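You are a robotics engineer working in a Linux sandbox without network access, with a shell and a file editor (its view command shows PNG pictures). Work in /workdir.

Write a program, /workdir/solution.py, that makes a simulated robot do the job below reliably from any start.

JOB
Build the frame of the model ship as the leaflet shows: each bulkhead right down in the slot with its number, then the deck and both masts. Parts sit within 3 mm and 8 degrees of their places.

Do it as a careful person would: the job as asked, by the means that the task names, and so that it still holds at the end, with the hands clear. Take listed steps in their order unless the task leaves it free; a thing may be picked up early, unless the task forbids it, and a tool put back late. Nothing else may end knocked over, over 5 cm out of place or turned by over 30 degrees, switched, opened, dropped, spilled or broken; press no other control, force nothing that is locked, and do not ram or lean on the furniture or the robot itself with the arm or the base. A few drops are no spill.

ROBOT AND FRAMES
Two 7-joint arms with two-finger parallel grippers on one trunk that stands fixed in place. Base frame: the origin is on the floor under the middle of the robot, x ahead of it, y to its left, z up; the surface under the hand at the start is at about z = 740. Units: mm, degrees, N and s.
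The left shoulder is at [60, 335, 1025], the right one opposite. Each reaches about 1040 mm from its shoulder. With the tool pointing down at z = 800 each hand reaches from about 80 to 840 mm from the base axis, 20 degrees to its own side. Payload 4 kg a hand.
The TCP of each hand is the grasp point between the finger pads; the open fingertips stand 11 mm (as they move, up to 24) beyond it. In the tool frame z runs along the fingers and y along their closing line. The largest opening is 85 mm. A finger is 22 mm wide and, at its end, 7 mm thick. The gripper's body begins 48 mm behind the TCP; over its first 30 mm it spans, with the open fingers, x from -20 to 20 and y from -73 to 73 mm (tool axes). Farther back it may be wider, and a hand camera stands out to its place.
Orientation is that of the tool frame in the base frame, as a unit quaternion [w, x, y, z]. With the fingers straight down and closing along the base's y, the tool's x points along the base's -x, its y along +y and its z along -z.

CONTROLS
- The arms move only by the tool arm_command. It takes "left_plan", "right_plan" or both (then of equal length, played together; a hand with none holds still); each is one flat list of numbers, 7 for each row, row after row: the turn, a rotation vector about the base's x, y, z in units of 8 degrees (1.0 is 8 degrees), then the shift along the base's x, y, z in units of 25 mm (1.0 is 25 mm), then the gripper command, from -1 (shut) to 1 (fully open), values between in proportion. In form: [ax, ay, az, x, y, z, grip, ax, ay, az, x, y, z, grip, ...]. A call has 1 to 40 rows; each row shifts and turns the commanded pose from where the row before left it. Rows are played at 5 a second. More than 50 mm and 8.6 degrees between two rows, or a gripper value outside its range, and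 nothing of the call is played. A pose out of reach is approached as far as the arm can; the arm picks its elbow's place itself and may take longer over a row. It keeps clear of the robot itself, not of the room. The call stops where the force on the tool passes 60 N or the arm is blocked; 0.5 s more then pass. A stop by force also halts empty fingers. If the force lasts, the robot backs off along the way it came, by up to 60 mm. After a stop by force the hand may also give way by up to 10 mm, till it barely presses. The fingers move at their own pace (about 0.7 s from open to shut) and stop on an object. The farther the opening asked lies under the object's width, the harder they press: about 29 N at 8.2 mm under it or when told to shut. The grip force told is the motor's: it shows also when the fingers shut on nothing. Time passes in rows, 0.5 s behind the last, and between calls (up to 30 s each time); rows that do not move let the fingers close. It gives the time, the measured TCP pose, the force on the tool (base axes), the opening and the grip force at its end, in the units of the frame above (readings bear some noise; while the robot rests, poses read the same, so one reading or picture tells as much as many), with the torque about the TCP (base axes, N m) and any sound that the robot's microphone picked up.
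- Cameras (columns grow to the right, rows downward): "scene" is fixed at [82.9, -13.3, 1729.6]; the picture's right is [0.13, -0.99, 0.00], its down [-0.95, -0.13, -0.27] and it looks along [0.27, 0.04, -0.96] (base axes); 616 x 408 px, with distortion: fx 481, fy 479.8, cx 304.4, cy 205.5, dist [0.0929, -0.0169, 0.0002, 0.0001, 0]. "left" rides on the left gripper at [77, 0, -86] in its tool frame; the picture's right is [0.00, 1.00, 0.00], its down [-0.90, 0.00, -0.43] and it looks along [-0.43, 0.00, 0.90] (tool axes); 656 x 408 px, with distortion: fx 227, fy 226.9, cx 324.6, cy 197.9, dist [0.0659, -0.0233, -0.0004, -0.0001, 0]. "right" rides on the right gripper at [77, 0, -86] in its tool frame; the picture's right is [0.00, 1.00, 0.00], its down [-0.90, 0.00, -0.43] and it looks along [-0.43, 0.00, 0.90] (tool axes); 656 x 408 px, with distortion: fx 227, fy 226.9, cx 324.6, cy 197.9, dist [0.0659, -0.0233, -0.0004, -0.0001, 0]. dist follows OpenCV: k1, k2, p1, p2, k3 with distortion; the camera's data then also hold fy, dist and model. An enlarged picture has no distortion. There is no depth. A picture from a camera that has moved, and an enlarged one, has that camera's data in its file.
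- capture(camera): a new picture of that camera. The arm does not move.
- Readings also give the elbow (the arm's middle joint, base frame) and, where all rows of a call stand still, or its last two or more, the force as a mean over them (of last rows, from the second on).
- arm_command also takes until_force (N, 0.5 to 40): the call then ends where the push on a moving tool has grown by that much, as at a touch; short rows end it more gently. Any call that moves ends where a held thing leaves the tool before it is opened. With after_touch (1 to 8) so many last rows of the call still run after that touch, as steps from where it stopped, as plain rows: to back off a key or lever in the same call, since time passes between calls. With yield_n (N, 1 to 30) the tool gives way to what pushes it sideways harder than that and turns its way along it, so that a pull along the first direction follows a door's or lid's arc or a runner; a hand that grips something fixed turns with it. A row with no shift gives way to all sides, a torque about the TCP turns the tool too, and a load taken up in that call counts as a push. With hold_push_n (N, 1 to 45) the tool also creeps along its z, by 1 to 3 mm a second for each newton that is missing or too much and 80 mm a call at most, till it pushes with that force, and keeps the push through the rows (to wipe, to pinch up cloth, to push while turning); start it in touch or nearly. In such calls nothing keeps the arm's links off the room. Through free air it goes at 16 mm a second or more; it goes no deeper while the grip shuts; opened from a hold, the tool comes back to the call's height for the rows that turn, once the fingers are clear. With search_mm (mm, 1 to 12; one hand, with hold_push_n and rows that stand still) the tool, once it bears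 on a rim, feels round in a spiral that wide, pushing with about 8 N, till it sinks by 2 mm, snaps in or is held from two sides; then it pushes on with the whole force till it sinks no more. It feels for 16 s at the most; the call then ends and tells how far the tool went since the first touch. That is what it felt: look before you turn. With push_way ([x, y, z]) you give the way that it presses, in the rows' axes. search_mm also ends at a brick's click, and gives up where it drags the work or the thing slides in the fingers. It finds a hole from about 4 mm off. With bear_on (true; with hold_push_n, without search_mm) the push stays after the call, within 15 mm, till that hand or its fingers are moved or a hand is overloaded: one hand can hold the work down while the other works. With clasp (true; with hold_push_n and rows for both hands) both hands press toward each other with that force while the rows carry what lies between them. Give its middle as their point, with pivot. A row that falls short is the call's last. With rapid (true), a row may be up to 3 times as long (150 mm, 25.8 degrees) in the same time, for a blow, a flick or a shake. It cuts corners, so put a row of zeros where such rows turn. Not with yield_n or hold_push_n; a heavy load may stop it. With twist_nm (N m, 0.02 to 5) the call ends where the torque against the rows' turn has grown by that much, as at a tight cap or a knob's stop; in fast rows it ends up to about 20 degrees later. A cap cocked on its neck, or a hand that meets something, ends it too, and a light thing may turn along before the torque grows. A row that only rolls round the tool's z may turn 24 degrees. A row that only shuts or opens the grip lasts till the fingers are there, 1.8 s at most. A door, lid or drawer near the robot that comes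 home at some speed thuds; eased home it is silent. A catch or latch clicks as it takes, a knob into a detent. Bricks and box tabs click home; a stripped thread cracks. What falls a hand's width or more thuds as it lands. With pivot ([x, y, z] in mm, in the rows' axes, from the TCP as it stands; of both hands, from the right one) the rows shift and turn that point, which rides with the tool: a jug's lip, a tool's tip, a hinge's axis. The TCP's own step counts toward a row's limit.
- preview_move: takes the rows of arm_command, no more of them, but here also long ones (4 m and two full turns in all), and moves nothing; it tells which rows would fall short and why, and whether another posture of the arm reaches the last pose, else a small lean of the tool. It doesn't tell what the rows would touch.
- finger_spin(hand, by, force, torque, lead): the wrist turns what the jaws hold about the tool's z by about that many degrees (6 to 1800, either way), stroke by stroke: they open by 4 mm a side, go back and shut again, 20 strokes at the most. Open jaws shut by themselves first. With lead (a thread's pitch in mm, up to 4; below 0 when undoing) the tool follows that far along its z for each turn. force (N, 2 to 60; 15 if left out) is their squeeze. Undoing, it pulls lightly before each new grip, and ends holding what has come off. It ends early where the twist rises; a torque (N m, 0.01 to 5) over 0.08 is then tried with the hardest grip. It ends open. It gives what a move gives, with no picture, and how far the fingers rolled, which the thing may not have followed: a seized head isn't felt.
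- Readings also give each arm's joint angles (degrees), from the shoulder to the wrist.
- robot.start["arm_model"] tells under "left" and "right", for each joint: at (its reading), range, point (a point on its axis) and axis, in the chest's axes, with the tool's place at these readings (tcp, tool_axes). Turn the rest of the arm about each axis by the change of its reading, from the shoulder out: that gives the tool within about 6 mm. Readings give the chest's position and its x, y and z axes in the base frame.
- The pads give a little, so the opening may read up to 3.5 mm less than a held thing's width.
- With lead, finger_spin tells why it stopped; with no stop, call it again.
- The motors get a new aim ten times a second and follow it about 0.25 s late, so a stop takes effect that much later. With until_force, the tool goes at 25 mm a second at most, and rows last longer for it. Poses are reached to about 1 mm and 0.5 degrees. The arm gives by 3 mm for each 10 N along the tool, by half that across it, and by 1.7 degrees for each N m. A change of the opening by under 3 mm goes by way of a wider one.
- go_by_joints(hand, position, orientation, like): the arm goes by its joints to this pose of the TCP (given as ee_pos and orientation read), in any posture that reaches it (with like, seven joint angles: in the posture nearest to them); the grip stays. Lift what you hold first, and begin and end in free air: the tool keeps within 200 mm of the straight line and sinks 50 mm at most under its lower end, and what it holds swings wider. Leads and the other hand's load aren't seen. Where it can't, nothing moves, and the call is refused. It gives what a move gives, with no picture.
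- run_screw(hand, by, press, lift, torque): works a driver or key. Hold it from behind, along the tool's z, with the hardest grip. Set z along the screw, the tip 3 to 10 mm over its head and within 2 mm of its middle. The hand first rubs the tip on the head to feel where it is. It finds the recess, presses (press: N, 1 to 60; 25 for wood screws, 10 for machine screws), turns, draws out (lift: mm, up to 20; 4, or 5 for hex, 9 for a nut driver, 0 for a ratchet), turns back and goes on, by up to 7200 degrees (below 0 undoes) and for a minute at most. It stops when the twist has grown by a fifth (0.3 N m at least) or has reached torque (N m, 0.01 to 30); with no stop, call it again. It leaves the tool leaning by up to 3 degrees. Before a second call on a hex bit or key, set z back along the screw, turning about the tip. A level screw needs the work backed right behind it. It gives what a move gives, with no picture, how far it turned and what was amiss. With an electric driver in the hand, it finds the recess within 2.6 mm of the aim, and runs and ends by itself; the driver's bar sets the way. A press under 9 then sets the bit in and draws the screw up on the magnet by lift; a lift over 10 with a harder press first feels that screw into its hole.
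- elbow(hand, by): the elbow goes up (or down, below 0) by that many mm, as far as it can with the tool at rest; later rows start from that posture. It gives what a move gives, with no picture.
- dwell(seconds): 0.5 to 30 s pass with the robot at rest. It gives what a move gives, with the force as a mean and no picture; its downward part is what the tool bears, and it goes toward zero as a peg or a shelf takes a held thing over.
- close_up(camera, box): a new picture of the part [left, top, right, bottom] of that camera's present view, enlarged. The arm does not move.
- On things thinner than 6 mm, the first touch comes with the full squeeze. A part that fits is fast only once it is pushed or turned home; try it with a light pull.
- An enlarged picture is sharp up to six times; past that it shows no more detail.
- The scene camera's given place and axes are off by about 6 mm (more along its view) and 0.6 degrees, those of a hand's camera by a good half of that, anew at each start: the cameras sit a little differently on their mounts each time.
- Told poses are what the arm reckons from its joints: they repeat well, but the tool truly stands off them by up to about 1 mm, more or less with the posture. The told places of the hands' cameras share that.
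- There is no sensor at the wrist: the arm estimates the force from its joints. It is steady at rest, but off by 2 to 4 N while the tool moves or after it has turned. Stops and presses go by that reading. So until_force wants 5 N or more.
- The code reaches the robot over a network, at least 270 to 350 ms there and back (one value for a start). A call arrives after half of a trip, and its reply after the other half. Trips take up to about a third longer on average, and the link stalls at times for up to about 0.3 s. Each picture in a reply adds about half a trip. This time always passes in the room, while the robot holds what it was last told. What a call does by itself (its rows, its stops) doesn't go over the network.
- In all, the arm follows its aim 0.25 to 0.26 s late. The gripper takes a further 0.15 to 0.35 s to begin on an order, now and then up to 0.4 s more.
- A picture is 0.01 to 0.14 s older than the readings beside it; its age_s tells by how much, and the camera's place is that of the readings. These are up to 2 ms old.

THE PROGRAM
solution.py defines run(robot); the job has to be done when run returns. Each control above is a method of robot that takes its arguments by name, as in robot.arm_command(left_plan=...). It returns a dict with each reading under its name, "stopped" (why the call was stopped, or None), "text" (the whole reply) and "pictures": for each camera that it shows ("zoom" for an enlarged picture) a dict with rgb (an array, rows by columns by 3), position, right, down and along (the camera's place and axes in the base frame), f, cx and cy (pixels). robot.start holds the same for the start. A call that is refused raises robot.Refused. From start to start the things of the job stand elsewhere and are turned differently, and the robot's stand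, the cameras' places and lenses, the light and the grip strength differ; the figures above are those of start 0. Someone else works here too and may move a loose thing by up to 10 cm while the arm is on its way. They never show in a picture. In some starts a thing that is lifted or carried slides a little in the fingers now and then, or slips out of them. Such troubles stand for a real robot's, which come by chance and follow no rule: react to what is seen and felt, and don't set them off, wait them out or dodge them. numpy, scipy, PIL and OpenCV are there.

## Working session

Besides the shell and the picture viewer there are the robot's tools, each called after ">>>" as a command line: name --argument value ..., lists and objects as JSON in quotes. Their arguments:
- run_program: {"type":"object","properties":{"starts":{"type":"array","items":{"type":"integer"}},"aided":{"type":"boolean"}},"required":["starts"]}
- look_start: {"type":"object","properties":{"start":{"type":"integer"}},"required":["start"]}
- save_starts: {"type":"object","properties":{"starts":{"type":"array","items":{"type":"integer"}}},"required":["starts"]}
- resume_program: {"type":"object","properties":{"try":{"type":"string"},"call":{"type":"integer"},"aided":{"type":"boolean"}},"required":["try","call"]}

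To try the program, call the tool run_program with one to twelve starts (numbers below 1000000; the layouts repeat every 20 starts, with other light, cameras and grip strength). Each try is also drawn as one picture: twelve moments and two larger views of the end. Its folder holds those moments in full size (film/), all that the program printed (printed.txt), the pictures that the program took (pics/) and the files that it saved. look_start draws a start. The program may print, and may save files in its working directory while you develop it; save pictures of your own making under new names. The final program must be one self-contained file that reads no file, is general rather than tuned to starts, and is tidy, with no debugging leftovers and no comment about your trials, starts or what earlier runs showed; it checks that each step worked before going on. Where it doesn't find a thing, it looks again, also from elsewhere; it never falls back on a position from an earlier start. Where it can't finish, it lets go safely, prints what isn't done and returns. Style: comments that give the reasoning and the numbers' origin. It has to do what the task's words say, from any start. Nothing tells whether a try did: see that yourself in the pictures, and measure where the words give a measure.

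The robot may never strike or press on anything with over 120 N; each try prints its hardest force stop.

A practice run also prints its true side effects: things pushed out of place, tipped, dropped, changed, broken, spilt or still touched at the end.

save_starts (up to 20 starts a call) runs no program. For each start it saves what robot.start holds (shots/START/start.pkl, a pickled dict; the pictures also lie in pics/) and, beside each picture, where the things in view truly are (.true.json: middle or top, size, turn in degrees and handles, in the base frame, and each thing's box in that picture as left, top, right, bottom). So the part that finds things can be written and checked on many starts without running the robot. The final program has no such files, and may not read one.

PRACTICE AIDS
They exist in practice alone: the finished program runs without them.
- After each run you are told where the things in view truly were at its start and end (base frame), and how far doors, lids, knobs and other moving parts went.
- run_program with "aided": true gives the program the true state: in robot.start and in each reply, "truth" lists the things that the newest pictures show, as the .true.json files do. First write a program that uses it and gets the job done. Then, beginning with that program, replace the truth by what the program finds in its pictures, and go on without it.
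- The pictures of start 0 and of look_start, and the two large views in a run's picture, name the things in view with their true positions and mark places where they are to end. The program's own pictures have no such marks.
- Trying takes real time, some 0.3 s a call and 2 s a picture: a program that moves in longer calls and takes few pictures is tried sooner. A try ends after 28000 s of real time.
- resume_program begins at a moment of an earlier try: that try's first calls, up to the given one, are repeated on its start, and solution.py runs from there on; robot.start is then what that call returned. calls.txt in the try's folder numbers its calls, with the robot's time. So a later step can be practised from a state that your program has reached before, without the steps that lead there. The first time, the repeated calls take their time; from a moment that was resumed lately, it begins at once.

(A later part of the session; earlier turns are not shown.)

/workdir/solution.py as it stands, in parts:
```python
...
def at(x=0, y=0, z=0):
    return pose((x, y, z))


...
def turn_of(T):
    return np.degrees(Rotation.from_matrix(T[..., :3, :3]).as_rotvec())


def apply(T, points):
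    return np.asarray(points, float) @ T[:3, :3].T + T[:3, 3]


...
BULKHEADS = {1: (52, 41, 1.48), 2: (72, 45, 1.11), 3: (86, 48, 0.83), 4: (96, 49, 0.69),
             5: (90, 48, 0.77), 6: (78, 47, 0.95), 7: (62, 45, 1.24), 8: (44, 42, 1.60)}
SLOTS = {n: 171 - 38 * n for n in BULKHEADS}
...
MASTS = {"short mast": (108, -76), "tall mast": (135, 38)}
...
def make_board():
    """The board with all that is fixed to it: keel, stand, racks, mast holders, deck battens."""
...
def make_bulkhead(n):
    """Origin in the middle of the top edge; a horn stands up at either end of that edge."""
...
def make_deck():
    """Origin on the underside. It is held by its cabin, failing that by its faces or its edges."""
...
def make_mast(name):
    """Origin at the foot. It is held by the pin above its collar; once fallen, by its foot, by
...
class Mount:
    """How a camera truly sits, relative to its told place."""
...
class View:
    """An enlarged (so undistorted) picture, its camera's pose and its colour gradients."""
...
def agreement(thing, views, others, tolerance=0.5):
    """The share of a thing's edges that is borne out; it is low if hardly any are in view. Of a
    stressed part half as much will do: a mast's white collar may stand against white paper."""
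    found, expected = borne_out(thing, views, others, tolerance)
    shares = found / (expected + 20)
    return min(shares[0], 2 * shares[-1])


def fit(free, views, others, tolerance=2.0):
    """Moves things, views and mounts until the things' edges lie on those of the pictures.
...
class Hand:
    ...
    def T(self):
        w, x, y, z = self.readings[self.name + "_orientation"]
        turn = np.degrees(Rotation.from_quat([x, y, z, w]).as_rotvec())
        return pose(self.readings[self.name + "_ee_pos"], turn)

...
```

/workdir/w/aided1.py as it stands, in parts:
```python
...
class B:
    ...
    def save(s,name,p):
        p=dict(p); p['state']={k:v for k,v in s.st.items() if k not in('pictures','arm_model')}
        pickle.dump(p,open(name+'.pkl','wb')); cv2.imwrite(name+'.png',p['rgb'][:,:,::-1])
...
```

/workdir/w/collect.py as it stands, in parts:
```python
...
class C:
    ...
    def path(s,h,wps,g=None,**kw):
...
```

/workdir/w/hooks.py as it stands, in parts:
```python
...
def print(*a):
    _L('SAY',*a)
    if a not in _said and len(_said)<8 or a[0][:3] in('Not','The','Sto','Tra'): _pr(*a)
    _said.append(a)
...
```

View /workdir/w/o.png

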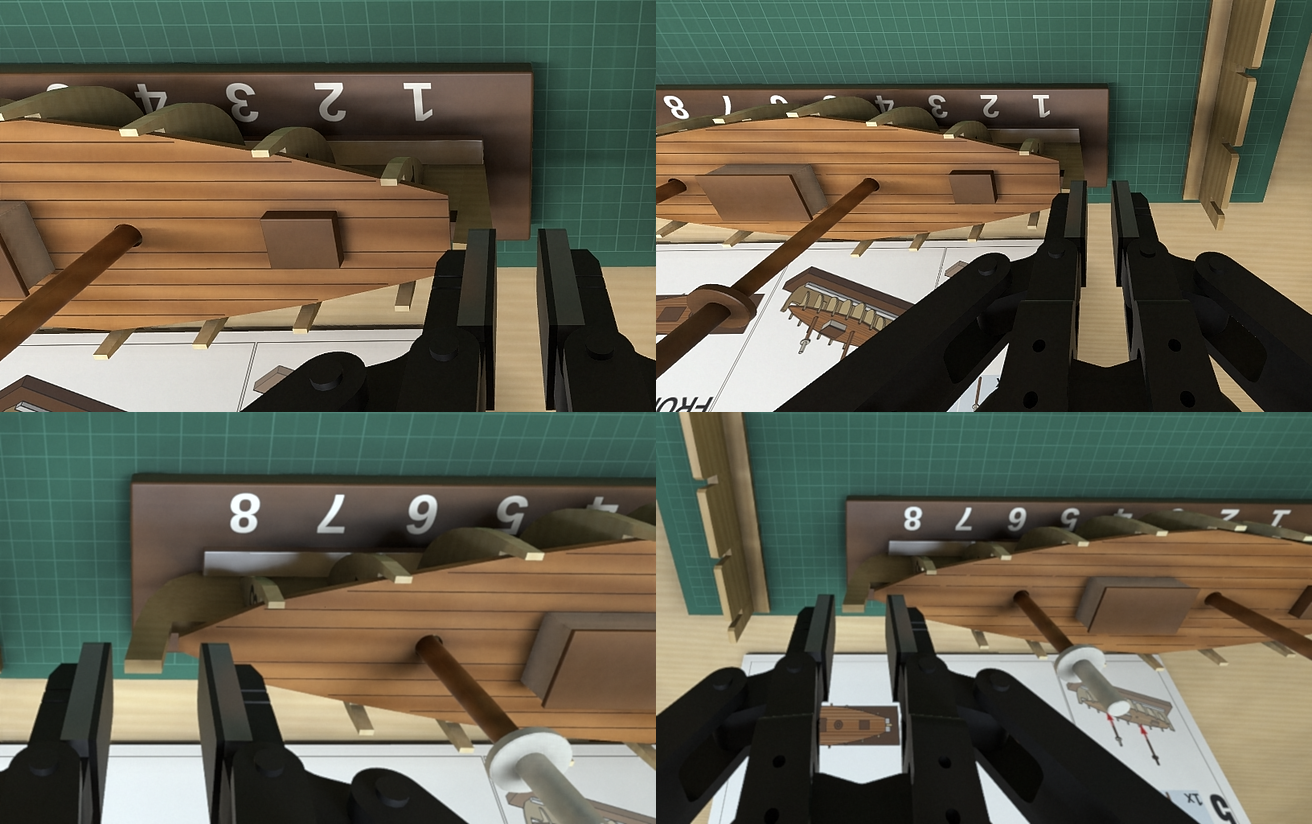

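>>> run_program --starts '[127,128,129,130,131,132,133,134,135,136]' --aided false

```text
start 127: the program ran to its end; ended at 553 s after 313 calls; force stops 0; side effects: none; picture: runs/023_start127/film.png
truly, at the start (base frame, mm): bulkhead middle [385.0, 368.0, 796.0], turned 0.0 degrees; bulkhead middle [489.0, -168.0, 794.0], turned 0.0 degrees; bulkhead middle [333.0, -168.0, 793.0], turned 0.0 degrees; bulkhead middle [437.0, 368.0, 792.0], turned 0.0 degrees; bulkhead middle [437.0, -168.0, 793.0], turned 0.0 degrees; bulkhead middle [333.0, 368.0, 793.0], turned 0.0 degrees; bulkhead middle [489.0, 368.0, 794.0], turned 0.0 degrees; bulkhead middle [385.0, -168.0, 796.0], turned 0.0 degrees; deck middle [303.0, 99.0, 768.0], turned -90.0 degrees; tall mast middle [265.0, 315.0, 819.0], turned -90.0 degrees; short mast middle [265.0, -115.0, 805.0], turned -90.0 degrees; ship leaflet middle [650.0, 4.0, 873.0], turned -94.0 degrees; keel middle [443.0, 100.0, 798.0], turned -90.0 degrees; ship project board middle [375.0, 100.0, 770.0], turned -90.0 degrees; red tape gun middle [619.0, -456.0, 769.0], turned 10.0 degrees
truly, at the end (base frame, mm): bulkhead middle [443.0, 233.0, 814.0], turned -90.0 degrees; bulkhead middle [443.0, 195.0, 812.0], turned 90.0 degrees; bulkhead middle [443.0, 157.0, 811.0], turned 90.0 degrees; bulkhead middle [443.0, 119.0, 810.0], turned -90.0 degrees; bulkhead middle [443.0, 81.0, 811.0], turned 90.0 degrees; bulkhead middle [443.0, 43.0, 811.0], turned -90.0 degrees; bulkhead middle [443.0, 5.0, 812.0], turned -90.0 degrees; bulkhead middle [443.0, -33.0, 814.0], turned 91.0 degrees; deck middle [443.0, 94.0, 838.0], turned -90.0 degrees; tall mast middle [443.0, 138.0, 869.0], turned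 -90.0 degrees; short mast middle [443.0, 24.0, 855.0], turned -90.0 degrees; keel middle [443.0, 100.0, 798.0], turned -90.0 degrees; ship project board middle [375.0, 100.0, 770.0], turned -90.0 degrees
truly, parts that move: brown carton left top flap turns from 90 (shut) to 0 (open) degrees: 0 at the start, 0 to 0 on the way, 0 at the end; brown carton left wall turns from 90 (shut) to 0 (open) degrees: 2 at the start, 2 to 2 on the way, 2 at the end
The ship's frame is built.

start 128: the program ran to its end; ended at 594 s after 357 calls; force stops 0; side effects: none; picture: runs/023_start128/film.png
truly, at the start (base frame, mm): bulkhead middle [485.0, 268.0, 796.0], turned 0.0 degrees; bulkhead middle [589.0, -268.0, 794.0], turned 0.0 degrees; bulkhead middle [433.0, -268.0, 793.0], turned 0.0 degrees; bulkhead middle [537.0, 268.0, 792.0], turned 0.0 degrees; bulkhead middle [537.0, -268.0, 793.0], turned 0.0 degrees; bulkhead middle [433.0, 268.0, 793.0], turned 0.0 degrees; bulkhead middle [589.0, 268.0, 794.0], turned 0.0 degrees; bulkhead middle [485.0, -268.0, 796.0], turned 0.0 degrees; deck middle [403.0, -1.0, 768.0], turned -90.0 degrees; tall mast middle [365.0, 215.0, 819.0], turned -90.0 degrees; short mast middle [365.0, -215.0, 805.0], turned -90.0 degrees; keel middle [543.0, 0.0, 798.0], turned -90.0 degrees; ship project board middle [475.0, 0.0, 770.0], turned -90.0 degrees; ship leaflet middle [762.0, -110.0, 873.0], turned -82.0 degrees
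truly, at the end (base frame, mm): bulkhead middle [543.0, 133.0, 814.0], turned -90.0 degrees; bulkhead middle [543.0, 95.0, 812.0], turned 90.0 degrees; bulkhead middle [543.0, 57.0, 811.0], turned 90.0 degrees; bulkhead middle [543.0, 19.0, 810.0], turned -90.0 degrees; bulkhead middle [543.0, -19.0, 811.0], turned 90.0 degrees; bulkhead middle [543.0, -57.0, 811.0], turned -90.0 degrees; bulkhead middle [543.0, -95.0, 812.0], turned -90.0 degrees; bulkhead middle [543.0, -133.0, 814.0], turned 90.0 degrees; deck middle [543.0, -7.0, 838.0], turned -90.0 degrees; tall mast middle [543.0, 38.0, 869.0], turned -89.0 degrees; short mast middle [543.0, -76.0, 855.0], turned -90.0 degrees
truly, parts that move: brown carton left bottom flap turns from 90 (shut) to 0 (open) degrees: 0 at the start, 0 to 0 on the way, 0 at the end; brown carton left wall turns from 90 (shut) to 0 (open) degrees: 2 at the start, 2 to 2 on the way, 2 at the end; brown carton left top flap turns from 90 (shut) to 0 (open) degrees: 0 at the start, 0 to 0 on the way, 0 at the end
The ship's frame is built.

start 129: the program ran to its end; ended at 528 s after 311 calls; force stops 0; side effects: none; picture: runs/023_start129/film.png
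truly, at the start (base frame, mm): bulkhead middle [485.0, 268.0, 796.0], turned 0.0 degrees; bulkhead middle [589.0, -268.0, 794.0], turned 0.0 degrees; bulkhead middle [433.0, -268.0, 793.0], turned 0.0 degrees; bulkhead middle [537.0, 268.0, 792.0], turned 0.0 degrees; bulkhead middle [537.0, -268.0, 793.0], turned 0.0 degrees; bulkhead middle [433.0, 268.0, 793.0], turned 0.0 degrees; bulkhead middle [589.0, 268.0, 794.0], turned 0.0 degrees; bulkhead middle [485.0, -268.0, 796.0], turned 0.0 degrees; deck middle [403.0, -1.0, 768.0], turned -90.0 degrees; tall mast middle [365.0, 215.0, 819.0], turned -90.0 degrees; short mast middle [365.0, -215.0, 805.0], turned -90.0 degrees; keel middle [543.0, 0.0, 798.0], turned -90.0 degrees; ship project board middle [475.0, 0.0, 770.0], turned -90.0 degrees; ship leaflet middle [771.0, 20.0, 873.0], turned -85.0 degrees
truly, at the end (base frame, mm): bulkhead middle [542.0, 133.0, 814.0], turned -90.0 degrees; bulkhead middle [542.0, 95.0, 812.0], turned 90.0 degrees; bulkhead middle [542.0, 57.0, 811.0], turned 90.0 degrees; bulkhead middle [542.0, 19.0, 810.0], turned -90.0 degrees; bulkhead middle [542.0, -19.0, 811.0], turned 90.0 degrees; bulkhead middle [542.0, -57.0, 811.0], turned -90.0 degrees; bulkhead middle [542.0, -95.0, 812.0], turned -90.0 degrees; bulkhead middle [542.0, -133.0, 814.0], turned 90.0 degrees; deck middle [542.0, -6.0, 838.0], turned -90.0 degrees; tall mast middle [542.0, 38.0, 869.0], turned -89.0 degrees; short mast middle [542.0, -76.0, 855.0], turned -91.0 degrees
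truly, parts that move: brown carton left bottom flap turns from 90 (shut) to 0 (open) degrees: 0 at the start, 0 to 0 on the way, 0 at the end; brown carton left wall turns from 90 (shut) to 0 (open) degrees: 2 at the start, 2 to 2 on the way, 2 at the end; brown carton left top flap turns from 90 (shut) to 0 (open) degrees: 0 at the start, 0 to 0 on the way, 0 at the end
The ship's frame is built.

start 130: the program ran to its end; ended at 549 s after 309 calls; force stops 0; side effects: none; picture: runs/023_start130/film.png
truly, at the start (base frame, mm): bulkhead middle [435.0, 218.0, 796.0], turned 0.0 degrees; bulkhead middle [539.0, -318.0, 794.0], turned 0.0 degrees; bulkhead middle [383.0, -318.0, 793.0], turned 0.0 degrees; bulkhead middle [487.0, 218.0, 792.0], turned 0.0 degrees; bulkhead middle [487.0, -318.0, 793.0], turned 0.0 degrees; bulkhead middle [383.0, 218.0, 793.0], turned 0.0 degrees; bulkhead middle [539.0, 218.0, 794.0], turned 0.0 degrees; bulkhead middle [435.0, -318.0, 796.0], turned 0.0 degrees; deck middle [353.0, -51.0, 768.0], turned -90.0 degrees; tall mast middle [315.0, 165.0, 819.0], turned -90.0 degrees; short mast middle [315.0, -265.0, 805.0], turned -90.0 degrees; ship leaflet middle [717.0, 21.0, 873.0], turned -94.0 degrees; keel middle [493.0, -50.0, 798.0], turned -90.0 degrees; ship project board middle [425.0, -50.0, 770.0], turned -90.0 degrees; red tape gun middle [669.0, -606.0, 769.0], turned 10.0 degrees
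truly, at the end (base frame, mm): bulkhead middle [492.0, 83.0, 814.0], turned -90.0 degrees; bulkhead middle [492.0, 45.0, 812.0], turned 90.0 degrees; bulkhead middle [492.0, 7.0, 811.0], turned 90.0 degrees; bulkhead middle [493.0, -31.0, 810.0], turned -90.0 degrees; bulkhead middle [493.0, -69.0, 811.0], turned 90.0 degrees; bulkhead middle [493.0, -107.0, 811.0], turned -90.0 degrees; bulkhead middle [493.0, -145.0, 812.0], turned -90.0 degrees; bulkhead middle [493.0, -183.0, 814.0], turned 90.0 degrees; deck middle [492.0, -56.0, 838.0], turned -90.0 degrees; tall mast middle [492.0, -12.0, 869.0], turned -90.0 degrees; short mast middle [492.0, -126.0, 855.0], turned -90.0 degrees; keel middle [493.0, -50.0, 798.0], turned -90.0 degrees; ship project board middle [425.0, -50.0, 770.0], turned -90.0 degrees
truly, parts that move: brown carton left wall turns from 90 (shut) to 0 (open) degrees: 2 at the start, 2 to 2 on the way, 2 at the end; brown carton left bottom flap turns from 90 (shut) to 0 (open) degrees: 0 at the start, 0 to 0 on the way, 0 at the end; brown carton left top flap turns from 90 (shut) to 0 (open) degrees: 0 at the start, 0 to 0 on the way, 0 at the end
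The ship's frame is built.

start 131: the program ran to its end; ended at 539 s after 323 calls; force stops 0; side effects: none; picture: runs/023_start131/film.png
truly, at the start (base frame, mm): bulkhead middle [485.0, 268.0, 796.0], turned 0.0 degrees; bulkhead middle [589.0, -268.0, 794.0], turned 0.0 degrees; bulkhead middle [433.0, -268.0, 793.0], turned 0.0 degrees; bulkhead middle [537.0, 268.0, 792.0], turned 0.0 degrees; bulkhead middle [537.0, -268.0, 793.0], turned 0.0 degrees; bulkhead middle [433.0, 268.0, 793.0], turned 0.0 degrees; bulkhead middle [589.0, 268.0, 794.0], turned 0.0 degrees; bulkhead middle [485.0, -268.0, 796.0], turned 0.0 degrees; deck middle [403.0, -1.0, 768.0], turned -90.0 degrees; tall mast middle [365.0, 215.0, 819.0], turned -90.0 degrees; short mast middle [365.0, -215.0, 805.0], turned -90.0 degrees; keel middle [543.0, 0.0, 798.0], turned -90.0 degrees; ship project board middle [475.0, 0.0, 770.0], turned -90.0 degrees; ship leaflet middle [764.0, 51.0, 873.0], turned -97.0 degrees
truly, at the end (base frame, mm): bulkhead middle [542.0, 133.0, 814.0], turned -91.0 degrees; bulkhead middle [542.0, 95.0, 812.0], turned 90.0 degrees; bulkhead middle [542.0, 57.0, 811.0], turned 90.0 degrees; bulkhead middle [542.0, 19.0, 810.0], turned -90.0 degrees; bulkhead middle [541.0, -19.0, 811.0], turned 89.0 degrees; bulkhead middle [541.0, -57.0, 811.0], turned -90.0 degrees; bulkhead middle [541.0, -95.0, 812.0], turned -91.0 degrees; bulkhead middle [540.0, -133.0, 814.0], turned 90.0 degrees; deck middle [541.0, -7.0, 838.0], turned -90.0 degrees; tall mast middle [542.0, 38.0, 869.0], turned -90.0 degrees; short mast middle [541.0, -76.0, 855.0], turned -91.0 degrees
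truly, parts that move: brown carton left bottom flap turns from 90 (shut) to 0 (open) degrees: 0 at the start, 0 to 0 on the way, 0 at the end; brown carton left wall turns from 90 (shut) to 0 (open) degrees: 2 at the start, 2 to 2 on the way, 2 at the end; brown carton left top flap turns from 90 (shut) to 0 (open) degrees: 0 at the start, 0 to 0 on the way, 0 at the end
The ship's frame is built.

start 132: the program ran to its end; ended at 515 s after 309 calls; force stops 0; side effects: none; picture: runs/023_start132/film.png
truly, at the start (base frame, mm): bulkhead middle [485.0, 218.0, 796.0], turned 0.0 degrees; bulkhead middle [589.0, -318.0, 794.0], turned 0.0 degrees; bulkhead middle [433.0, -318.0, 793.0], turned 0.0 degrees; bulkhead middle [537.0, 218.0, 792.0], turned 0.0 degrees; bulkhead middle [537.0, -318.0, 793.0], turned 0.0 degrees; bulkhead middle [433.0, 218.0, 793.0], turned 0.0 degrees; bulkhead middle [589.0, 218.0, 794.0], turned 0.0 degrees; bulkhead middle [485.0, -318.0, 796.0], turned 0.0 degrees; deck middle [403.0, -51.0, 768.0], turned -90.0 degrees; tall mast middle [365.0, 165.0, 819.0], turned -90.0 degrees; short mast middle [365.0, -265.0, 805.0], turned -90.0 degrees; keel middle [543.0, -50.0, 798.0], turned -90.0 degrees; ship project board middle [475.0, -50.0, 770.0], turned -90.0 degrees
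truly, at the end (base frame, mm): bulkhead middle [543.0, 83.0, 814.0], turned -90.0 degrees; bulkhead middle [543.0, 45.0, 812.0], turned 90.0 degrees; bulkhead middle [543.0, 7.0, 811.0], turned 90.0 degrees; bulkhead middle [543.0, -31.0, 810.0], turned -90.0 degrees; bulkhead middle [543.0, -69.0, 811.0], turned 90.0 degrees; bulkhead middle [543.0, -107.0, 811.0], turned -90.0 degrees; bulkhead middle [543.0, -145.0, 812.0], turned -90.0 degrees; bulkhead middle [543.0, -183.0, 814.0], turned 89.0 degrees; deck middle [542.0, -57.0, 838.0], turned -90.0 degrees; tall mast middle [543.0, -12.0, 869.0], turned -90.0 degrees; short mast middle [543.0, -126.0, 855.0], turned -90.0 degrees; keel middle [543.0, -50.0, 798.0], turned -90.0 degrees; ship project board middle [475.0, -50.0, 770.0], turned -90.0 degrees
truly, parts that move: brown carton left bottom flap turns from 90 (shut) to 0 (open) degrees: 0 at the start, 0 to 0 on the way, 0 at the end; brown carton left wall turns from 90 (shut) to 0 (open) degrees: 2 at the start, 2 to 2 on the way, 2 at the end; brown carton left top flap turns from 90 (shut) to 0 (open) degrees: 0 at the start, 0 to 0 on the way, 0 at the end
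The ship's frame is built.

start 133: the program ran to its end; ended at 534 s after 305 calls; force stops 0; side effects: none; picture: runs/023_start133/film.png
truly, at the start (base frame, mm): bulkhead middle [385.0, 318.0, 796.0], turned 0.0 degrees; bulkhead middle [489.0, -218.0, 794.0], turned 0.0 degrees; bulkhead middle [333.0, -218.0, 793.0], turned 0.0 degrees; bulkhead middle [437.0, 318.0, 792.0], turned 0.0 degrees; bulkhead middle [437.0, -218.0, 793.0], turned 0.0 degrees; bulkhead middle [333.0, 318.0, 793.0], turned 0.0 degrees; bulkhead middle [489.0, 318.0, 794.0], turned 0.0 degrees; bulkhead middle [385.0, -218.0, 796.0], turned 0.0 degrees; deck middle [303.0, 49.0, 768.0], turned -90.0 degrees; tall mast middle [265.0, 265.0, 819.0], turned -90.0 degrees; short mast middle [265.0, -165.0, 805.0], turned -90.0 degrees; ship leaflet middle [670.0, 23.0, 873.0], turned -97.0 degrees; keel middle [443.0, 50.0, 798.0], turned -90.0 degrees; ship project board middle [375.0, 50.0, 770.0], turned -90.0 degrees; red tape gun middle [619.0, -506.0, 769.0], turned 10.0 degrees
truly, at the end (base frame, mm): bulkhead middle [442.0, 183.0, 814.0], turned -90.0 degrees; bulkhead middle [442.0, 145.0, 812.0], turned 90.0 degrees; bulkhead middle [442.0, 107.0, 811.0], turned 90.0 degrees; bulkhead middle [442.0, 69.0, 810.0], turned -90.0 degrees; bulkhead middle [443.0, 31.0, 811.0], turned 90.0 degrees; bulkhead middle [442.0, -7.0, 811.0], turned -90.0 degrees; bulkhead middle [443.0, -45.0, 812.0], turned -90.0 degrees; bulkhead middle [442.0, -83.0, 814.0], turned 90.0 degrees; deck middle [442.0, 44.0, 838.0], turned -90.0 degrees; tall mast middle [442.0, 88.0, 869.0], turned -90.0 degrees; short mast middle [442.0, -26.0, 855.0], turned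 -90.0 degrees; keel middle [442.0, 50.0, 798.0], turned -90.0 degrees; ship project board middle [375.0, 50.0, 770.0], turned -90.0 degrees
truly, parts that move: brown carton left wall turns from 90 (shut) to 0 (open) degrees: 2 at the start, 2 to 2 on the way, 2 at the end; brown carton left top flap turns from 90 (shut) to 0 (open) degrees: 0 at the start, 0 to 0 on the way, 0 at the end
The ship's frame is built.

start 134: the program ran to its end; ended at 544 s after 317 calls; force stops 0; side effects: none; picture: runs/023_start134/film.png
truly, at the start (base frame, mm): bulkhead middle [485.0, 268.0, 796.0], turned 0.0 degrees; bulkhead middle [589.0, -268.0, 794.0], turned 0.0 degrees; bulkhead middle [433.0, -268.0, 793.0], turned 0.0 degrees; bulkhead middle [537.0, 268.0, 792.0], turned 0.0 degrees; bulkhead middle [537.0, -268.0, 793.0], turned 0.0 degrees; bulkhead middle [433.0, 268.0, 793.0], turned 0.0 degrees; bulkhead middle [589.0, 268.0, 794.0], turned 0.0 degrees; bulkhead middle [485.0, -268.0, 796.0], turned 0.0 degrees; deck middle [403.0, -1.0, 768.0], turned -90.0 degrees; tall mast middle [365.0, 215.0, 819.0], turned -90.0 degrees; short mast middle [365.0, -215.0, 805.0], turned -90.0 degrees; keel middle [543.0, 0.0, 798.0], turned -90.0 degrees; ship project board middle [475.0, 0.0, 770.0], turned -90.0 degrees; ship leaflet middle [769.0, 66.0, 873.0], turned -94.0 degrees
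truly, at the end (base frame, mm): bulkhead middle [543.0, 133.0, 814.0], turned -90.0 degrees; bulkhead middle [543.0, 95.0, 812.0], turned 90.0 degrees; bulkhead middle [543.0, 57.0, 811.0], turned 90.0 degrees; bulkhead middle [543.0, 19.0, 810.0], turned -90.0 degrees; bulkhead middle [543.0, -19.0, 811.0], turned 90.0 degrees; bulkhead middle [543.0, -57.0, 811.0], turned -90.0 degrees; bulkhead middle [543.0, -95.0, 812.0], turned -90.0 degrees; bulkhead middle [543.0, -133.0, 814.0], turned 89.0 degrees; deck middle [543.0, -6.0, 838.0], turned -90.0 degrees; tall mast middle [543.0, 38.0, 869.0], turned -90.0 degrees; short mast middle [543.0, -76.0, 855.0], turned -90.0 degrees
truly, parts that move: brown carton left bottom flap turns from 90 (shut) to 0 (open) degrees: 0 at the start, 0 to 0 on the way, 0 at the end; brown carton left wall turns from 90 (shut) to 0 (open) degrees: 2 at the start, 2 to 2 on the way, 2 at the end; brown carton left top flap turns from 90 (shut) to 0 (open) degrees: 0 at the start, 0 to 0 on the way, 0 at the end
The ship's frame is built.

start 135: the program ran to its end; ended at 537 s after 313 calls; force stops 0; side effects: none; picture: runs/023_start135/film.png
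truly, at the start (base frame, mm): bulkhead middle [435.0, 218.0, 796.0], turned 0.0 degrees; bulkhead middle [539.0, -318.0, 794.0], turned 0.0 degrees; bulkhead middle [383.0, -318.0, 793.0], turned 0.0 degrees; bulkhead middle [487.0, 218.0, 792.0], turned 0.0 degrees; bulkhead middle [487.0, -318.0, 793.0], turned 0.0 degrees; bulkhead middle [383.0, 218.0, 793.0], turned 0.0 degrees; bulkhead middle [539.0, 218.0, 794.0], turned 0.0 degrees; bulkhead middle [435.0, -318.0, 796.0], turned 0.0 degrees; deck middle [353.0, -51.0, 768.0], turned -90.0 degrees; tall mast middle [315.0, 165.0, 819.0], turned -90.0 degrees; short mast middle [315.0, -265.0, 805.0], turned -90.0 degrees; keel middle [493.0, -50.0, 798.0], turned -90.0 degrees; ship leaflet middle [706.0, 52.0, 873.0], turned -86.0 degrees; ship project board middle [425.0, -50.0, 770.0], turned -90.0 degrees; red tape gun middle [669.0, -606.0, 769.0], turned 10.0 degrees
truly, at the end (base frame, mm): bulkhead middle [493.0, 83.0, 814.0], turned -90.0 degrees; bulkhead middle [493.0, 45.0, 812.0], turned 90.0 degrees; bulkhead middle [493.0, 7.0, 811.0], turned 90.0 degrees; bulkhead middle [493.0, -31.0, 810.0], turned -90.0 degrees; bulkhead middle [493.0, -69.0, 811.0], turned 90.0 degrees; bulkhead middle [493.0, -107.0, 811.0], turned -90.0 degrees; bulkhead middle [493.0, -145.0, 812.0], turned -90.0 degrees; bulkhead middle [493.0, -183.0, 814.0], turned 89.0 degrees; deck middle [493.0, -57.0, 838.0], turned -90.0 degrees; tall mast middle [493.0, -12.0, 869.0], turned -90.0 degrees; short mast middle [493.0, -126.0, 855.0], turned -91.0 degrees; keel middle [493.0, -50.0, 798.0], turned -90.0 degrees; ship project board middle [425.0, -50.0, 770.0], turned -90.0 degrees
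truly, parts that move: brown carton left wall turns from 90 (shut) to 0 (open) degrees: 2 at the start, 2 to 2 on the way, 2 at the end; brown carton left bottom flap turns from 90 (shut) to 0 (open) degrees: 0 at the start, 0 to 0 on the way, 0 at the end; brown carton left top flap turns from 90 (shut) to 0 (open) degrees: 0 at the start, 0 to 0 on the way, 0 at the end
The ship's frame is built.

start 136: the program ran to its end; ended at 535 s after 311 calls; force stops 0; side effects: none; picture: runs/023_start136/film.png
truly, at the start (base frame, mm): bulkhead middle [385.0, 368.0, 796.0], turned 0.0 degrees; bulkhead middle [489.0, -168.0, 794.0], turned 0.0 degrees; bulkhead middle [333.0, -168.0, 793.0], turned 0.0 degrees; bulkhead middle [437.0, 368.0, 792.0], turned 0.0 degrees; bulkhead middle [437.0, -168.0, 793.0], turned 0.0 degrees; bulkhead middle [333.0, 368.0, 793.0], turned 0.0 degrees; bulkhead middle [489.0, 368.0, 794.0], turned 0.0 degrees; bulkhead middle [385.0, -168.0, 796.0], turned 0.0 degrees; deck middle [303.0, 99.0, 768.0], turned -90.0 degrees; tall mast middle [265.0, 315.0, 819.0], turned -90.0 degrees; short mast middle [265.0, -115.0, 805.0], turned -90.0 degrees; keel middle [443.0, 100.0, 798.0], turned -90.0 degrees; ship leaflet middle [659.0, 102.0, 873.0], turned -82.0 degrees; ship project board middle [375.0, 100.0, 770.0], turned -90.0 degrees
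truly, at the end (base frame, mm): bulkhead middle [443.0, 233.0, 814.0], turned -90.0 degrees; bulkhead middle [443.0, 195.0, 812.0], turned 90.0 degrees; bulkhead middle [443.0, 157.0, 811.0], turned 90.0 degrees; bulkhead middle [443.0, 119.0, 810.0], turned -90.0 degrees; bulkhead middle [443.0, 81.0, 811.0], turned 90.0 degrees; bulkhead middle [443.0, 43.0, 811.0], turned -90.0 degrees; bulkhead middle [443.0, 5.0, 812.0], turned -90.0 degrees; bulkhead middle [443.0, -33.0, 814.0], turned 90.0 degrees; deck middle [443.0, 94.0, 838.0], turned -90.0 degrees; tall mast middle [443.0, 138.0, 869.0], turned -90.0 degrees; short mast middle [443.0, 24.0, 855.0], turned -90.0 degrees; keel middle [443.0, 100.0, 798.0], turned -90.0 degrees; ship project board middle [375.0, 100.0, 770.0], turned -90.0 degrees; ship leaflet middle [659.0, 102.0, 873.0], turned -82.0 degrees
truly, parts that move: brown carton left top flap turns from 90 (shut) to 0 (open) degrees: 0 at the start, 0 to 0 on the way, 0 at the end; brown carton left wall turns from 90 (shut) to 0 (open) degrees: 2 at the start, 2 to 2 on the way, 2 at the end; brown carton left bottom flap turns from 90 (shut) to 0 (open) degrees: 0 at the start, 0 to 0 on the way, 0 at the end
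The ship's frame is built.
```

```bash
cd /workdir; head -5 runs/023_start131/calls.txt | cut -c1-260; echo; ls runs/023_start131/pics | head -40 | tr '\n' ' '; echo; ls runs/023_start131/pics | tail -12| tr '\n' ' '; echo; cat runs/023_start131/pics/$(ls runs/023_start131/pics | grep json | tail -1); echo; cut -c1-110 runs/023_start128/calls.txt | sed -n 30,357p | awk '{printf "%s | ", $0} END{print ""}' | cut -c1-14000
```

```text
1 1.5 s arm_command
2 3.7 s go_by_joints
3 4.7 s arm_command
4 6.6 s go_by_joints
5 7.7 s arm_command

000_left.json 000_left.png 000_right.json 000_right.png 000_scene.json 000_scene.png 008_zoom.json 008_zoom.png 009_zoom.json 009_zoom.png 012_zoom.json 012_zoom.png 014_zoom.json 014_zoom.png 017_zoom.json 017_zoom.png 019_zoom.json 019_zoom.png 022_zoom.json 022_zoom.png 024_zoom.json 024_zoom.png 028_zoom.json 028_zoom.png 030_zoom.json 030_zoom.png 033_zoom.json 033_zoom.png 035_zoom.json 035_zoom.png 038_zoom.json 038_zoom.png 040_zoom.json 040_zoom.png 044_zoom.json 044_zoom.png 046_zoom.json 046_zoom.png 056_zoom.json 056_zoom.png 
352_zoom.json 352_zoom.png 353_zoom.json 353_zoom.png 357_zoom.json 357_zoom.png 358_zoom.json 358_zoom.png 361_zoom.json 361_zoom.png 362_zoom.json 362_zoom.png 
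{"position": [443.5, -168.0, 987.9], "right": [0.0096, 0.9999, -0.0087], "down": [0.9011, -0.0049, 0.4334], "along": [0.4333, -0.0121, -0.9011], "f": 303.9, "cx": 210.4, "cy": 151.0, "age_s": 0.031}
30 51.2 s arm_command | 31 51.5 s close_up | 32 53.0 s arm_command | 33 53.3 s close_up | 34 55.6 s arm_command | 35 62.0 s arm_command | 36 62.3 s close_up | 37 63.7 s arm_command | 38 64.0 s close_up | 39 64.8 s preview_move | 40 66.5 s arm_command | 41 70.1 s arm_command | 42 71.5 s arm_command | 43 74.5 s arm_command | 44 78.2 s arm_command | 45 81.5 s arm_command | 46 81.9 s close_up | 47 82.4 s close_up | 48 84.6 s arm_command | 49 84.9 s close_up | 50 85.4 s close_up | 51 89.0 s arm_command | 52 90.4 s arm_command | 53 91.8 s arm_command | 54 92.1 s close_up | 55 92.6 s close_up | 56 95.6 s arm_command | 57 99.5 s arm_command | 58 99.8 s close_up | 59 101.2 s arm_command | 60 101.5 s close_up | 61 102.2 s preview_move | 62 104.0 s arm_command | 63 106.8 s arm_command | 64 108.2 s arm_command | 65 111.2 s arm_command | 66 115.0 s arm_command | 67 117.6 s arm_command | 68 117.9 s close_up | 69 118.4 s close_up | 70 120.7 s arm_command | 71 121.1 s close_up | 72 121.6 s close_up | 73 125.2 s arm_command | 74 126.9 s arm_command | 75 128.3 s arm_command | 76 128.6 s close_up | 77 129.1 s close_up | 78 132.1 s arm_command | 79 135.6 s arm_command | 80 135.9 s close_up | 81 137.4 s arm_command | 82 137.8 s close_up | 83 138.5 s preview_move | 84 140.2 s arm_command | 85 143.2 s arm_command | 86 144.8 s arm_command | 87 147.8 s arm_command | 88 151.4 s arm_command | 89 153.3 s arm_command | 90 153.6 s close_up | 91 154.1 s close_up | 92 156.3 s arm_command | 93 156.6 s close_up | 94 157.1 s close_up | 95 161.1 s arm_command | 96 162.5 s arm_command | 97 163.9 s arm_command |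 98 164.2 s close_up | 99 164.7 s close_up | 100 167.5 s arm_command | 101 172.0 s go_by_joints | 102 173.7 s arm_command | 103 177.0 s arm_command | 104 177.4 s close_up | 105 179.5 s arm_command | 106 179.8 s close_up | 107 180.6 s preview_move | 108 181.8 s arm_command | 109 184.8 s arm_command | 110 186.2 s arm_command | 111 189.2 s arm_command | 112 193.1 s arm_command | 113 195.5 s arm_command | 114 195.9 s close_up | 115 196.4 s close_up | 116 198.6 s arm_command | 117 198.9 s close_up | 118 199.4 s close_up | 119 203.0 s arm_command | 120 203.3 s close_up | 121 203.8 s close_up | 122 206.1 s arm_command | 123 207.7 s arm_command | 124 208.0 s close_up | 125 208.5 s close_up | 126 212.5 s arm_command | 127 215.7 s arm_command | 128 216.1 s close_up | 129 218.3 s arm_command | 130 218.7 s close_up | 131 219.4 s preview_move | 132 221.2 s arm_command | 133 224.0 s arm_command | 134 225.4 s arm_command | 135 228.5 s arm_command | 136 232.3 s arm_command | 137 235.3 s arm_command | 138 235.7 s close_up | 139 236.2 s close_up | 140 238.6 s arm_command | 141 238.9 s close_up | 142 239.4 s close_up | 143 243.1 s arm_command | 144 243.5 s close_up | 145 244.0 s close_up | 146 246.4 s arm_command | 147 247.8 s arm_command | 148 248.1 s close_up | 149 248.6 s close_up | 150 252.6 s arm_command | 151 256.5 s arm_command | 152 256.8 s close_up | 153 258.9 s arm_command | 154 259.3 s close_up | 155 260.0 s preview_move | 156 261.8 s arm_command | 157 264.6 s arm_command | 158 266.0 s arm_command | 159 269.0 s arm_command | 160 272.9 s arm_command | 161 275.5 s arm_command | 162 275.8 s close_up | 163 276.3 s close_up | 164 278.5 s arm_command | 165 278.8 s close_up | 166 279.3 s close_up | 167 282.9 s arm_command | 168 283.3 s close_up | 169 283.8 s close_up | 170 286.2 s arm_command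 | 171 287.8 s arm_command | 172 288.1 s close_up | 173 288.6 s close_up | 174 290.8 s arm_command | 175 294.2 s arm_command | 176 294.6 s close_up | 177 296.1 s arm_command | 178 296.5 s close_up | 179 297.1 s preview_move | 180 298.9 s arm_command | 181 301.7 s arm_command | 182 303.3 s arm_command | 183 306.3 s arm_command | 184 310.3 s arm_command | 185 312.1 s arm_command | 186 312.4 s close_up | 187 312.9 s close_up | 188 315.2 s arm_command | 189 315.5 s close_up | 190 316.0 s close_up | 191 319.8 s arm_command | 192 321.2 s arm_command | 193 323.4 s arm_command | 194 323.7 s close_up | 195 324.2 s close_up | 196 326.9 s arm_command | 197 331.6 s go_by_joints | 198 334.0 s arm_command | 199 337.2 s arm_command | 200 337.5 s close_up | 201 338.9 s arm_command | 202 339.2 s close_up | 203 340.0 s preview_move | 204 341.8 s arm_command | 205 344.6 s arm_command | 206 346.8 s arm_command | 207 349.8 s arm_command | 208 353.6 s arm_command | 209 357.1 s arm_command | 210 357.4 s close_up | 211 357.9 s close_up | 212 360.1 s arm_command | 213 360.4 s close_up | 214 360.9 s close_up | 215 364.7 s arm_command | 216 366.1 s arm_command | 217 367.5 s arm_command | 218 367.8 s close_up | 219 368.3 s close_up | 220 371.2 s arm_command | 221 373.8 s arm_command | 222 376.0 s arm_command | 223 376.3 s close_up | 224 376.8 s close_up | 225 379.0 s arm_command | 226 379.3 s close_up | 227 379.8 s close_up | 228 387.9 s arm_command | 229 390.1 s arm_command | 230 390.4 s close_up | 231 392.0 s arm_command | 232 392.3 s close_up | 233 393.2 s preview_move | 234 394.7 s arm_command | 235 397.6 s arm_command | 236 399.5 s arm_command | 237 402.5 s arm_command | 238 404.8 s arm_command | 239 407.6 s arm_command | 240 407.9 s close_up | 241 408.4 s close_up | 242 410.7 s arm_command |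 243 411.1 s close_up | 244 411.6 s close_up | 245 414.9 s arm_command | 246 416.3 s arm_command | 247 417.7 s arm_command | 248 418.0 s close_up | 249 418.5 s close_up | 250 421.8 s arm_command | 251 424.4 s arm_command | 252 427.2 s arm_command | 253 427.6 s close_up | 254 428.1 s close_up | 255 431.0 s arm_command | 256 431.4 s close_up | 257 431.9 s close_up | 258 435.4 s arm_command | 259 437.9 s arm_command | 260 438.2 s close_up | 261 439.8 s arm_command | 262 440.1 s close_up | 263 442.0 s preview_move | 264 444.2 s arm_command | 265 447.3 s arm_command | 266 448.7 s arm_command | 267 451.7 s arm_command | 268 454.5 s arm_command | 269 457.0 s arm_command | 270 457.3 s close_up | 271 457.8 s close_up | 272 460.0 s arm_command | 273 460.4 s close_up | 274 460.9 s close_up | 275 464.7 s arm_command | 276 466.1 s arm_command | 277 467.6 s arm_command | 278 467.9 s close_up | 279 468.4 s close_up | 280 471.1 s arm_command | 281 473.4 s arm_command | 282 473.7 s close_up | 283 475.8 s arm_command | 284 476.2 s close_up | 285 476.9 s preview_move | 286 478.4 s arm_command | 287 481.4 s arm_command | 288 482.9 s arm_command | 289 485.9 s arm_command | 290 489.1 s arm_command | 291 491.4 s arm_command | 292 491.9 s close_up | 293 492.4 s close_up | 294 494.6 s arm_command | 295 494.9 s close_up | 296 495.4 s close_up | 297 499.2 s arm_command | 298 500.6 s arm_command | 299 502.2 s arm_command | 300 502.5 s close_up | 301 503.0 s close_up | 302 506.3 s arm_command | 303 508.1 s arm_command | 304 508.4 s close_up | 305 509.8 s arm_command | 306 510.1 s close_up | 307 510.9 s preview_move | 308 512.5 s arm_command | 309 515.5 s arm_command | 310 516.9 s arm_command | 311 519.9 s arm_command | 312 521.5 s arm_command | 313 524.5 s arm_command | 314 524.8 s close_up | 315 525.3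 s close_up | 316 527.5 s arm_command | 317 527.8 s close_up | 318 528.3 s close_up | 319 531.9 s arm_command | 320 533.3 s arm_command | 321 534.9 s arm_command | 322 535.2 s close_up | 323 535.7 s close_up | 324 538.3 s arm_command | 325 540.0 s arm_command | 326 540.3 s close_up | 327 541.7 s arm_command | 328 542.0 s close_up | 329 542.9 s preview_move | 330 544.4 s arm_command | 331 548.2 s arm_command | 332 549.9 s arm_command | 333 553.1 s arm_command | 334 554.7 s arm_command | 335 557.1 s arm_command | 336 557.5 s close_up | 337 557.9 s close_up | 338 560.1 s arm_command | 339 560.5 s close_up | 340 561.0 s close_up | 341 564.6 s arm_command | 342 566.0 s arm_command | 343 568.1 s arm_command | 344 568.5 s close_up | 345 569.0 s close_up | 346 572.0 s arm_command | 347 575.0 s arm_command | 348 577.8 s arm_command | 349 578.1 s close_up | 350 578.6 s close_up | 351 581.6 s arm_command | 352 581.9 s close_up | 353 582.4 s close_up | 354 586.9 s arm_command | 355 589.2 s go_by_joints | 356 591.2 s arm_command | 357 594.0 s go_by_joints | 
```

View /workdir/runs/023_start131/film.png

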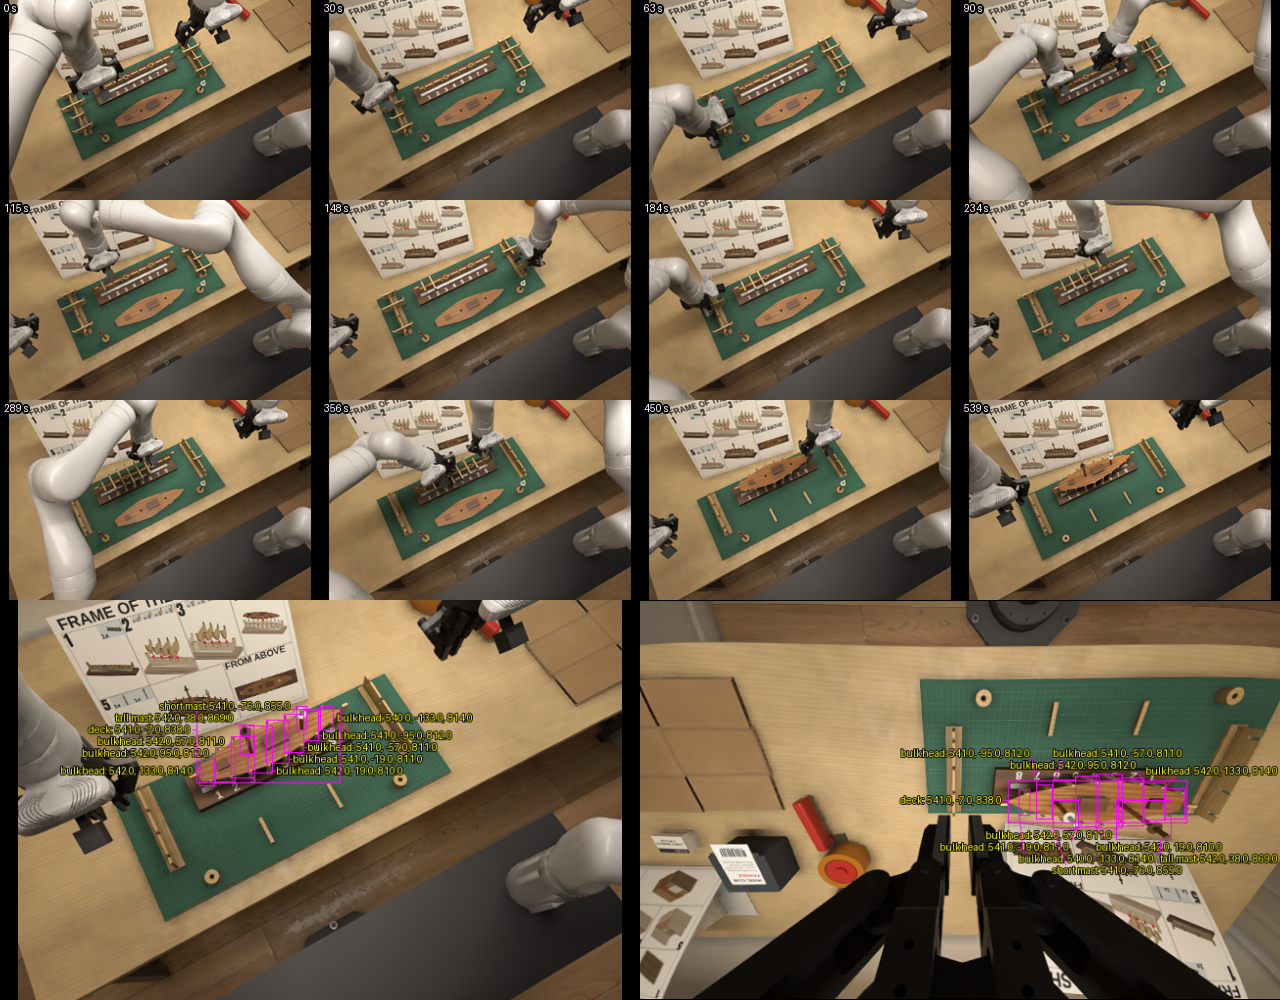

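```bash
cd /workdir; cat > w/creep.py <<'E'
import sys, json, glob, numpy as np
from PIL import Image
sys.path.insert(0,'/workdir')
from solution import *
d=sys.argv[1]; kx,ky=map(float,sys.argv[2:4])
fs=sorted(glob.glob(f'runs/{d}/pics/*_zoom.json'))
def load(f,m):
    p=json.load(open(f)); p['rgb']=np.array(Image.open(f[:-4]+'png').convert('RGB')); return View(p,m,[])
L,R=Mount(),Mount()
views=[load(f,L) for f in fs[2:8]]+[load(f,R) for f in fs[8:14]]
b=make_board(); b.T=at(kx,ky,751)
for t in (6,3,1.5): fit({b:(5,5,5,.03,.03,1),L:(3,3,3,.4,.4,.4),R:(3,3,3,.4,.4,.4)},views,[],t)
T0=b.T.copy(); print('start',T0[:3,3].round(2),turn_of(T0).round(2))
end=[load(f,L) for f in fs[-4:-2]]+[load(f,R) for f in fs[-2:]]
ps=[make_bulkhead(n) for n in BULKHEADS]+[make_deck()]+[make_mast(n) for n in MASTS]
for t in (3,1.5):
    for p in ps: p.T=b.T@p.place
    fit({b:(5,5,.3,.03,.03,1)},end,ps,t)
print('end',b.T[:3,3].round(2),turn_of(b.T).round(2),'agr',round(agreement(b,end,ps),2))
D=inv(T0)@b.T; print('moved',D[:3,3].round(2),turn_of(D).round(2))
print('slots now at x',[round(float(apply(at(kx,ky)@D,(0,y,0))[0]),1) for y in SLOTS.values()])
E
python3 w/creep.py 023_start131 543 0
ls runs/023_start128/pics | grep png | awk -F_ '$1>245 && $1<295' | tr '\n' ' '
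python3 - <<'E'
from PIL import Image
import glob
fs=sorted(glob.glob('/workdir/runs/023_start128/pics/*_zoom.png'))
calls=[l.split() for l in open('/workdir/runs/023_start128/calls.txt')]
cu=[int(c[0]) for c in calls if c[-1]=='close_up']
m=dict(zip(cu,fs))
ims=[Image.open(m[n]) for n in (218,219,223,224,226,227,230,232,256)]
w,h=520,324
o=Image.new('RGB',(3*w,3*h))
for i,im in enumerate(ims): o.paste(im.resize((w,h)),((i%3)*w,(i//3)*h))
o.save('/workdir/w/o.png')
E
```

```text
start [ 5.4308e+02 -2.0000e-02  7.5084e+02] [ 0.    0.04 -0.01]
end [ 5.4183e+02 -1.5000e-01  7.5081e+02] [ 0.02  0.04 -0.25] agr 0.74
moved [-1.25 -0.13 -0.02] [ 0.02 -0.01 -0.24]
slots now at x [542.3, 542.1, 542.0, 541.8, 541.7, 541.5, 541.3, 541.2]
246_zoom.png 247_zoom.png 249_zoom.png 250_zoom.png 254_zoom.png 255_zoom.png 260_zoom.png 261_zoom.png 263_zoom.png 264_zoom.png 267_zoom.png 269_zoom.png 278_zoom.png 279_zoom.png 281_zoom.png 282_zoom.png 286_zoom.png 287_zoom.png 292_zoom.png 293_zoom.png 
```

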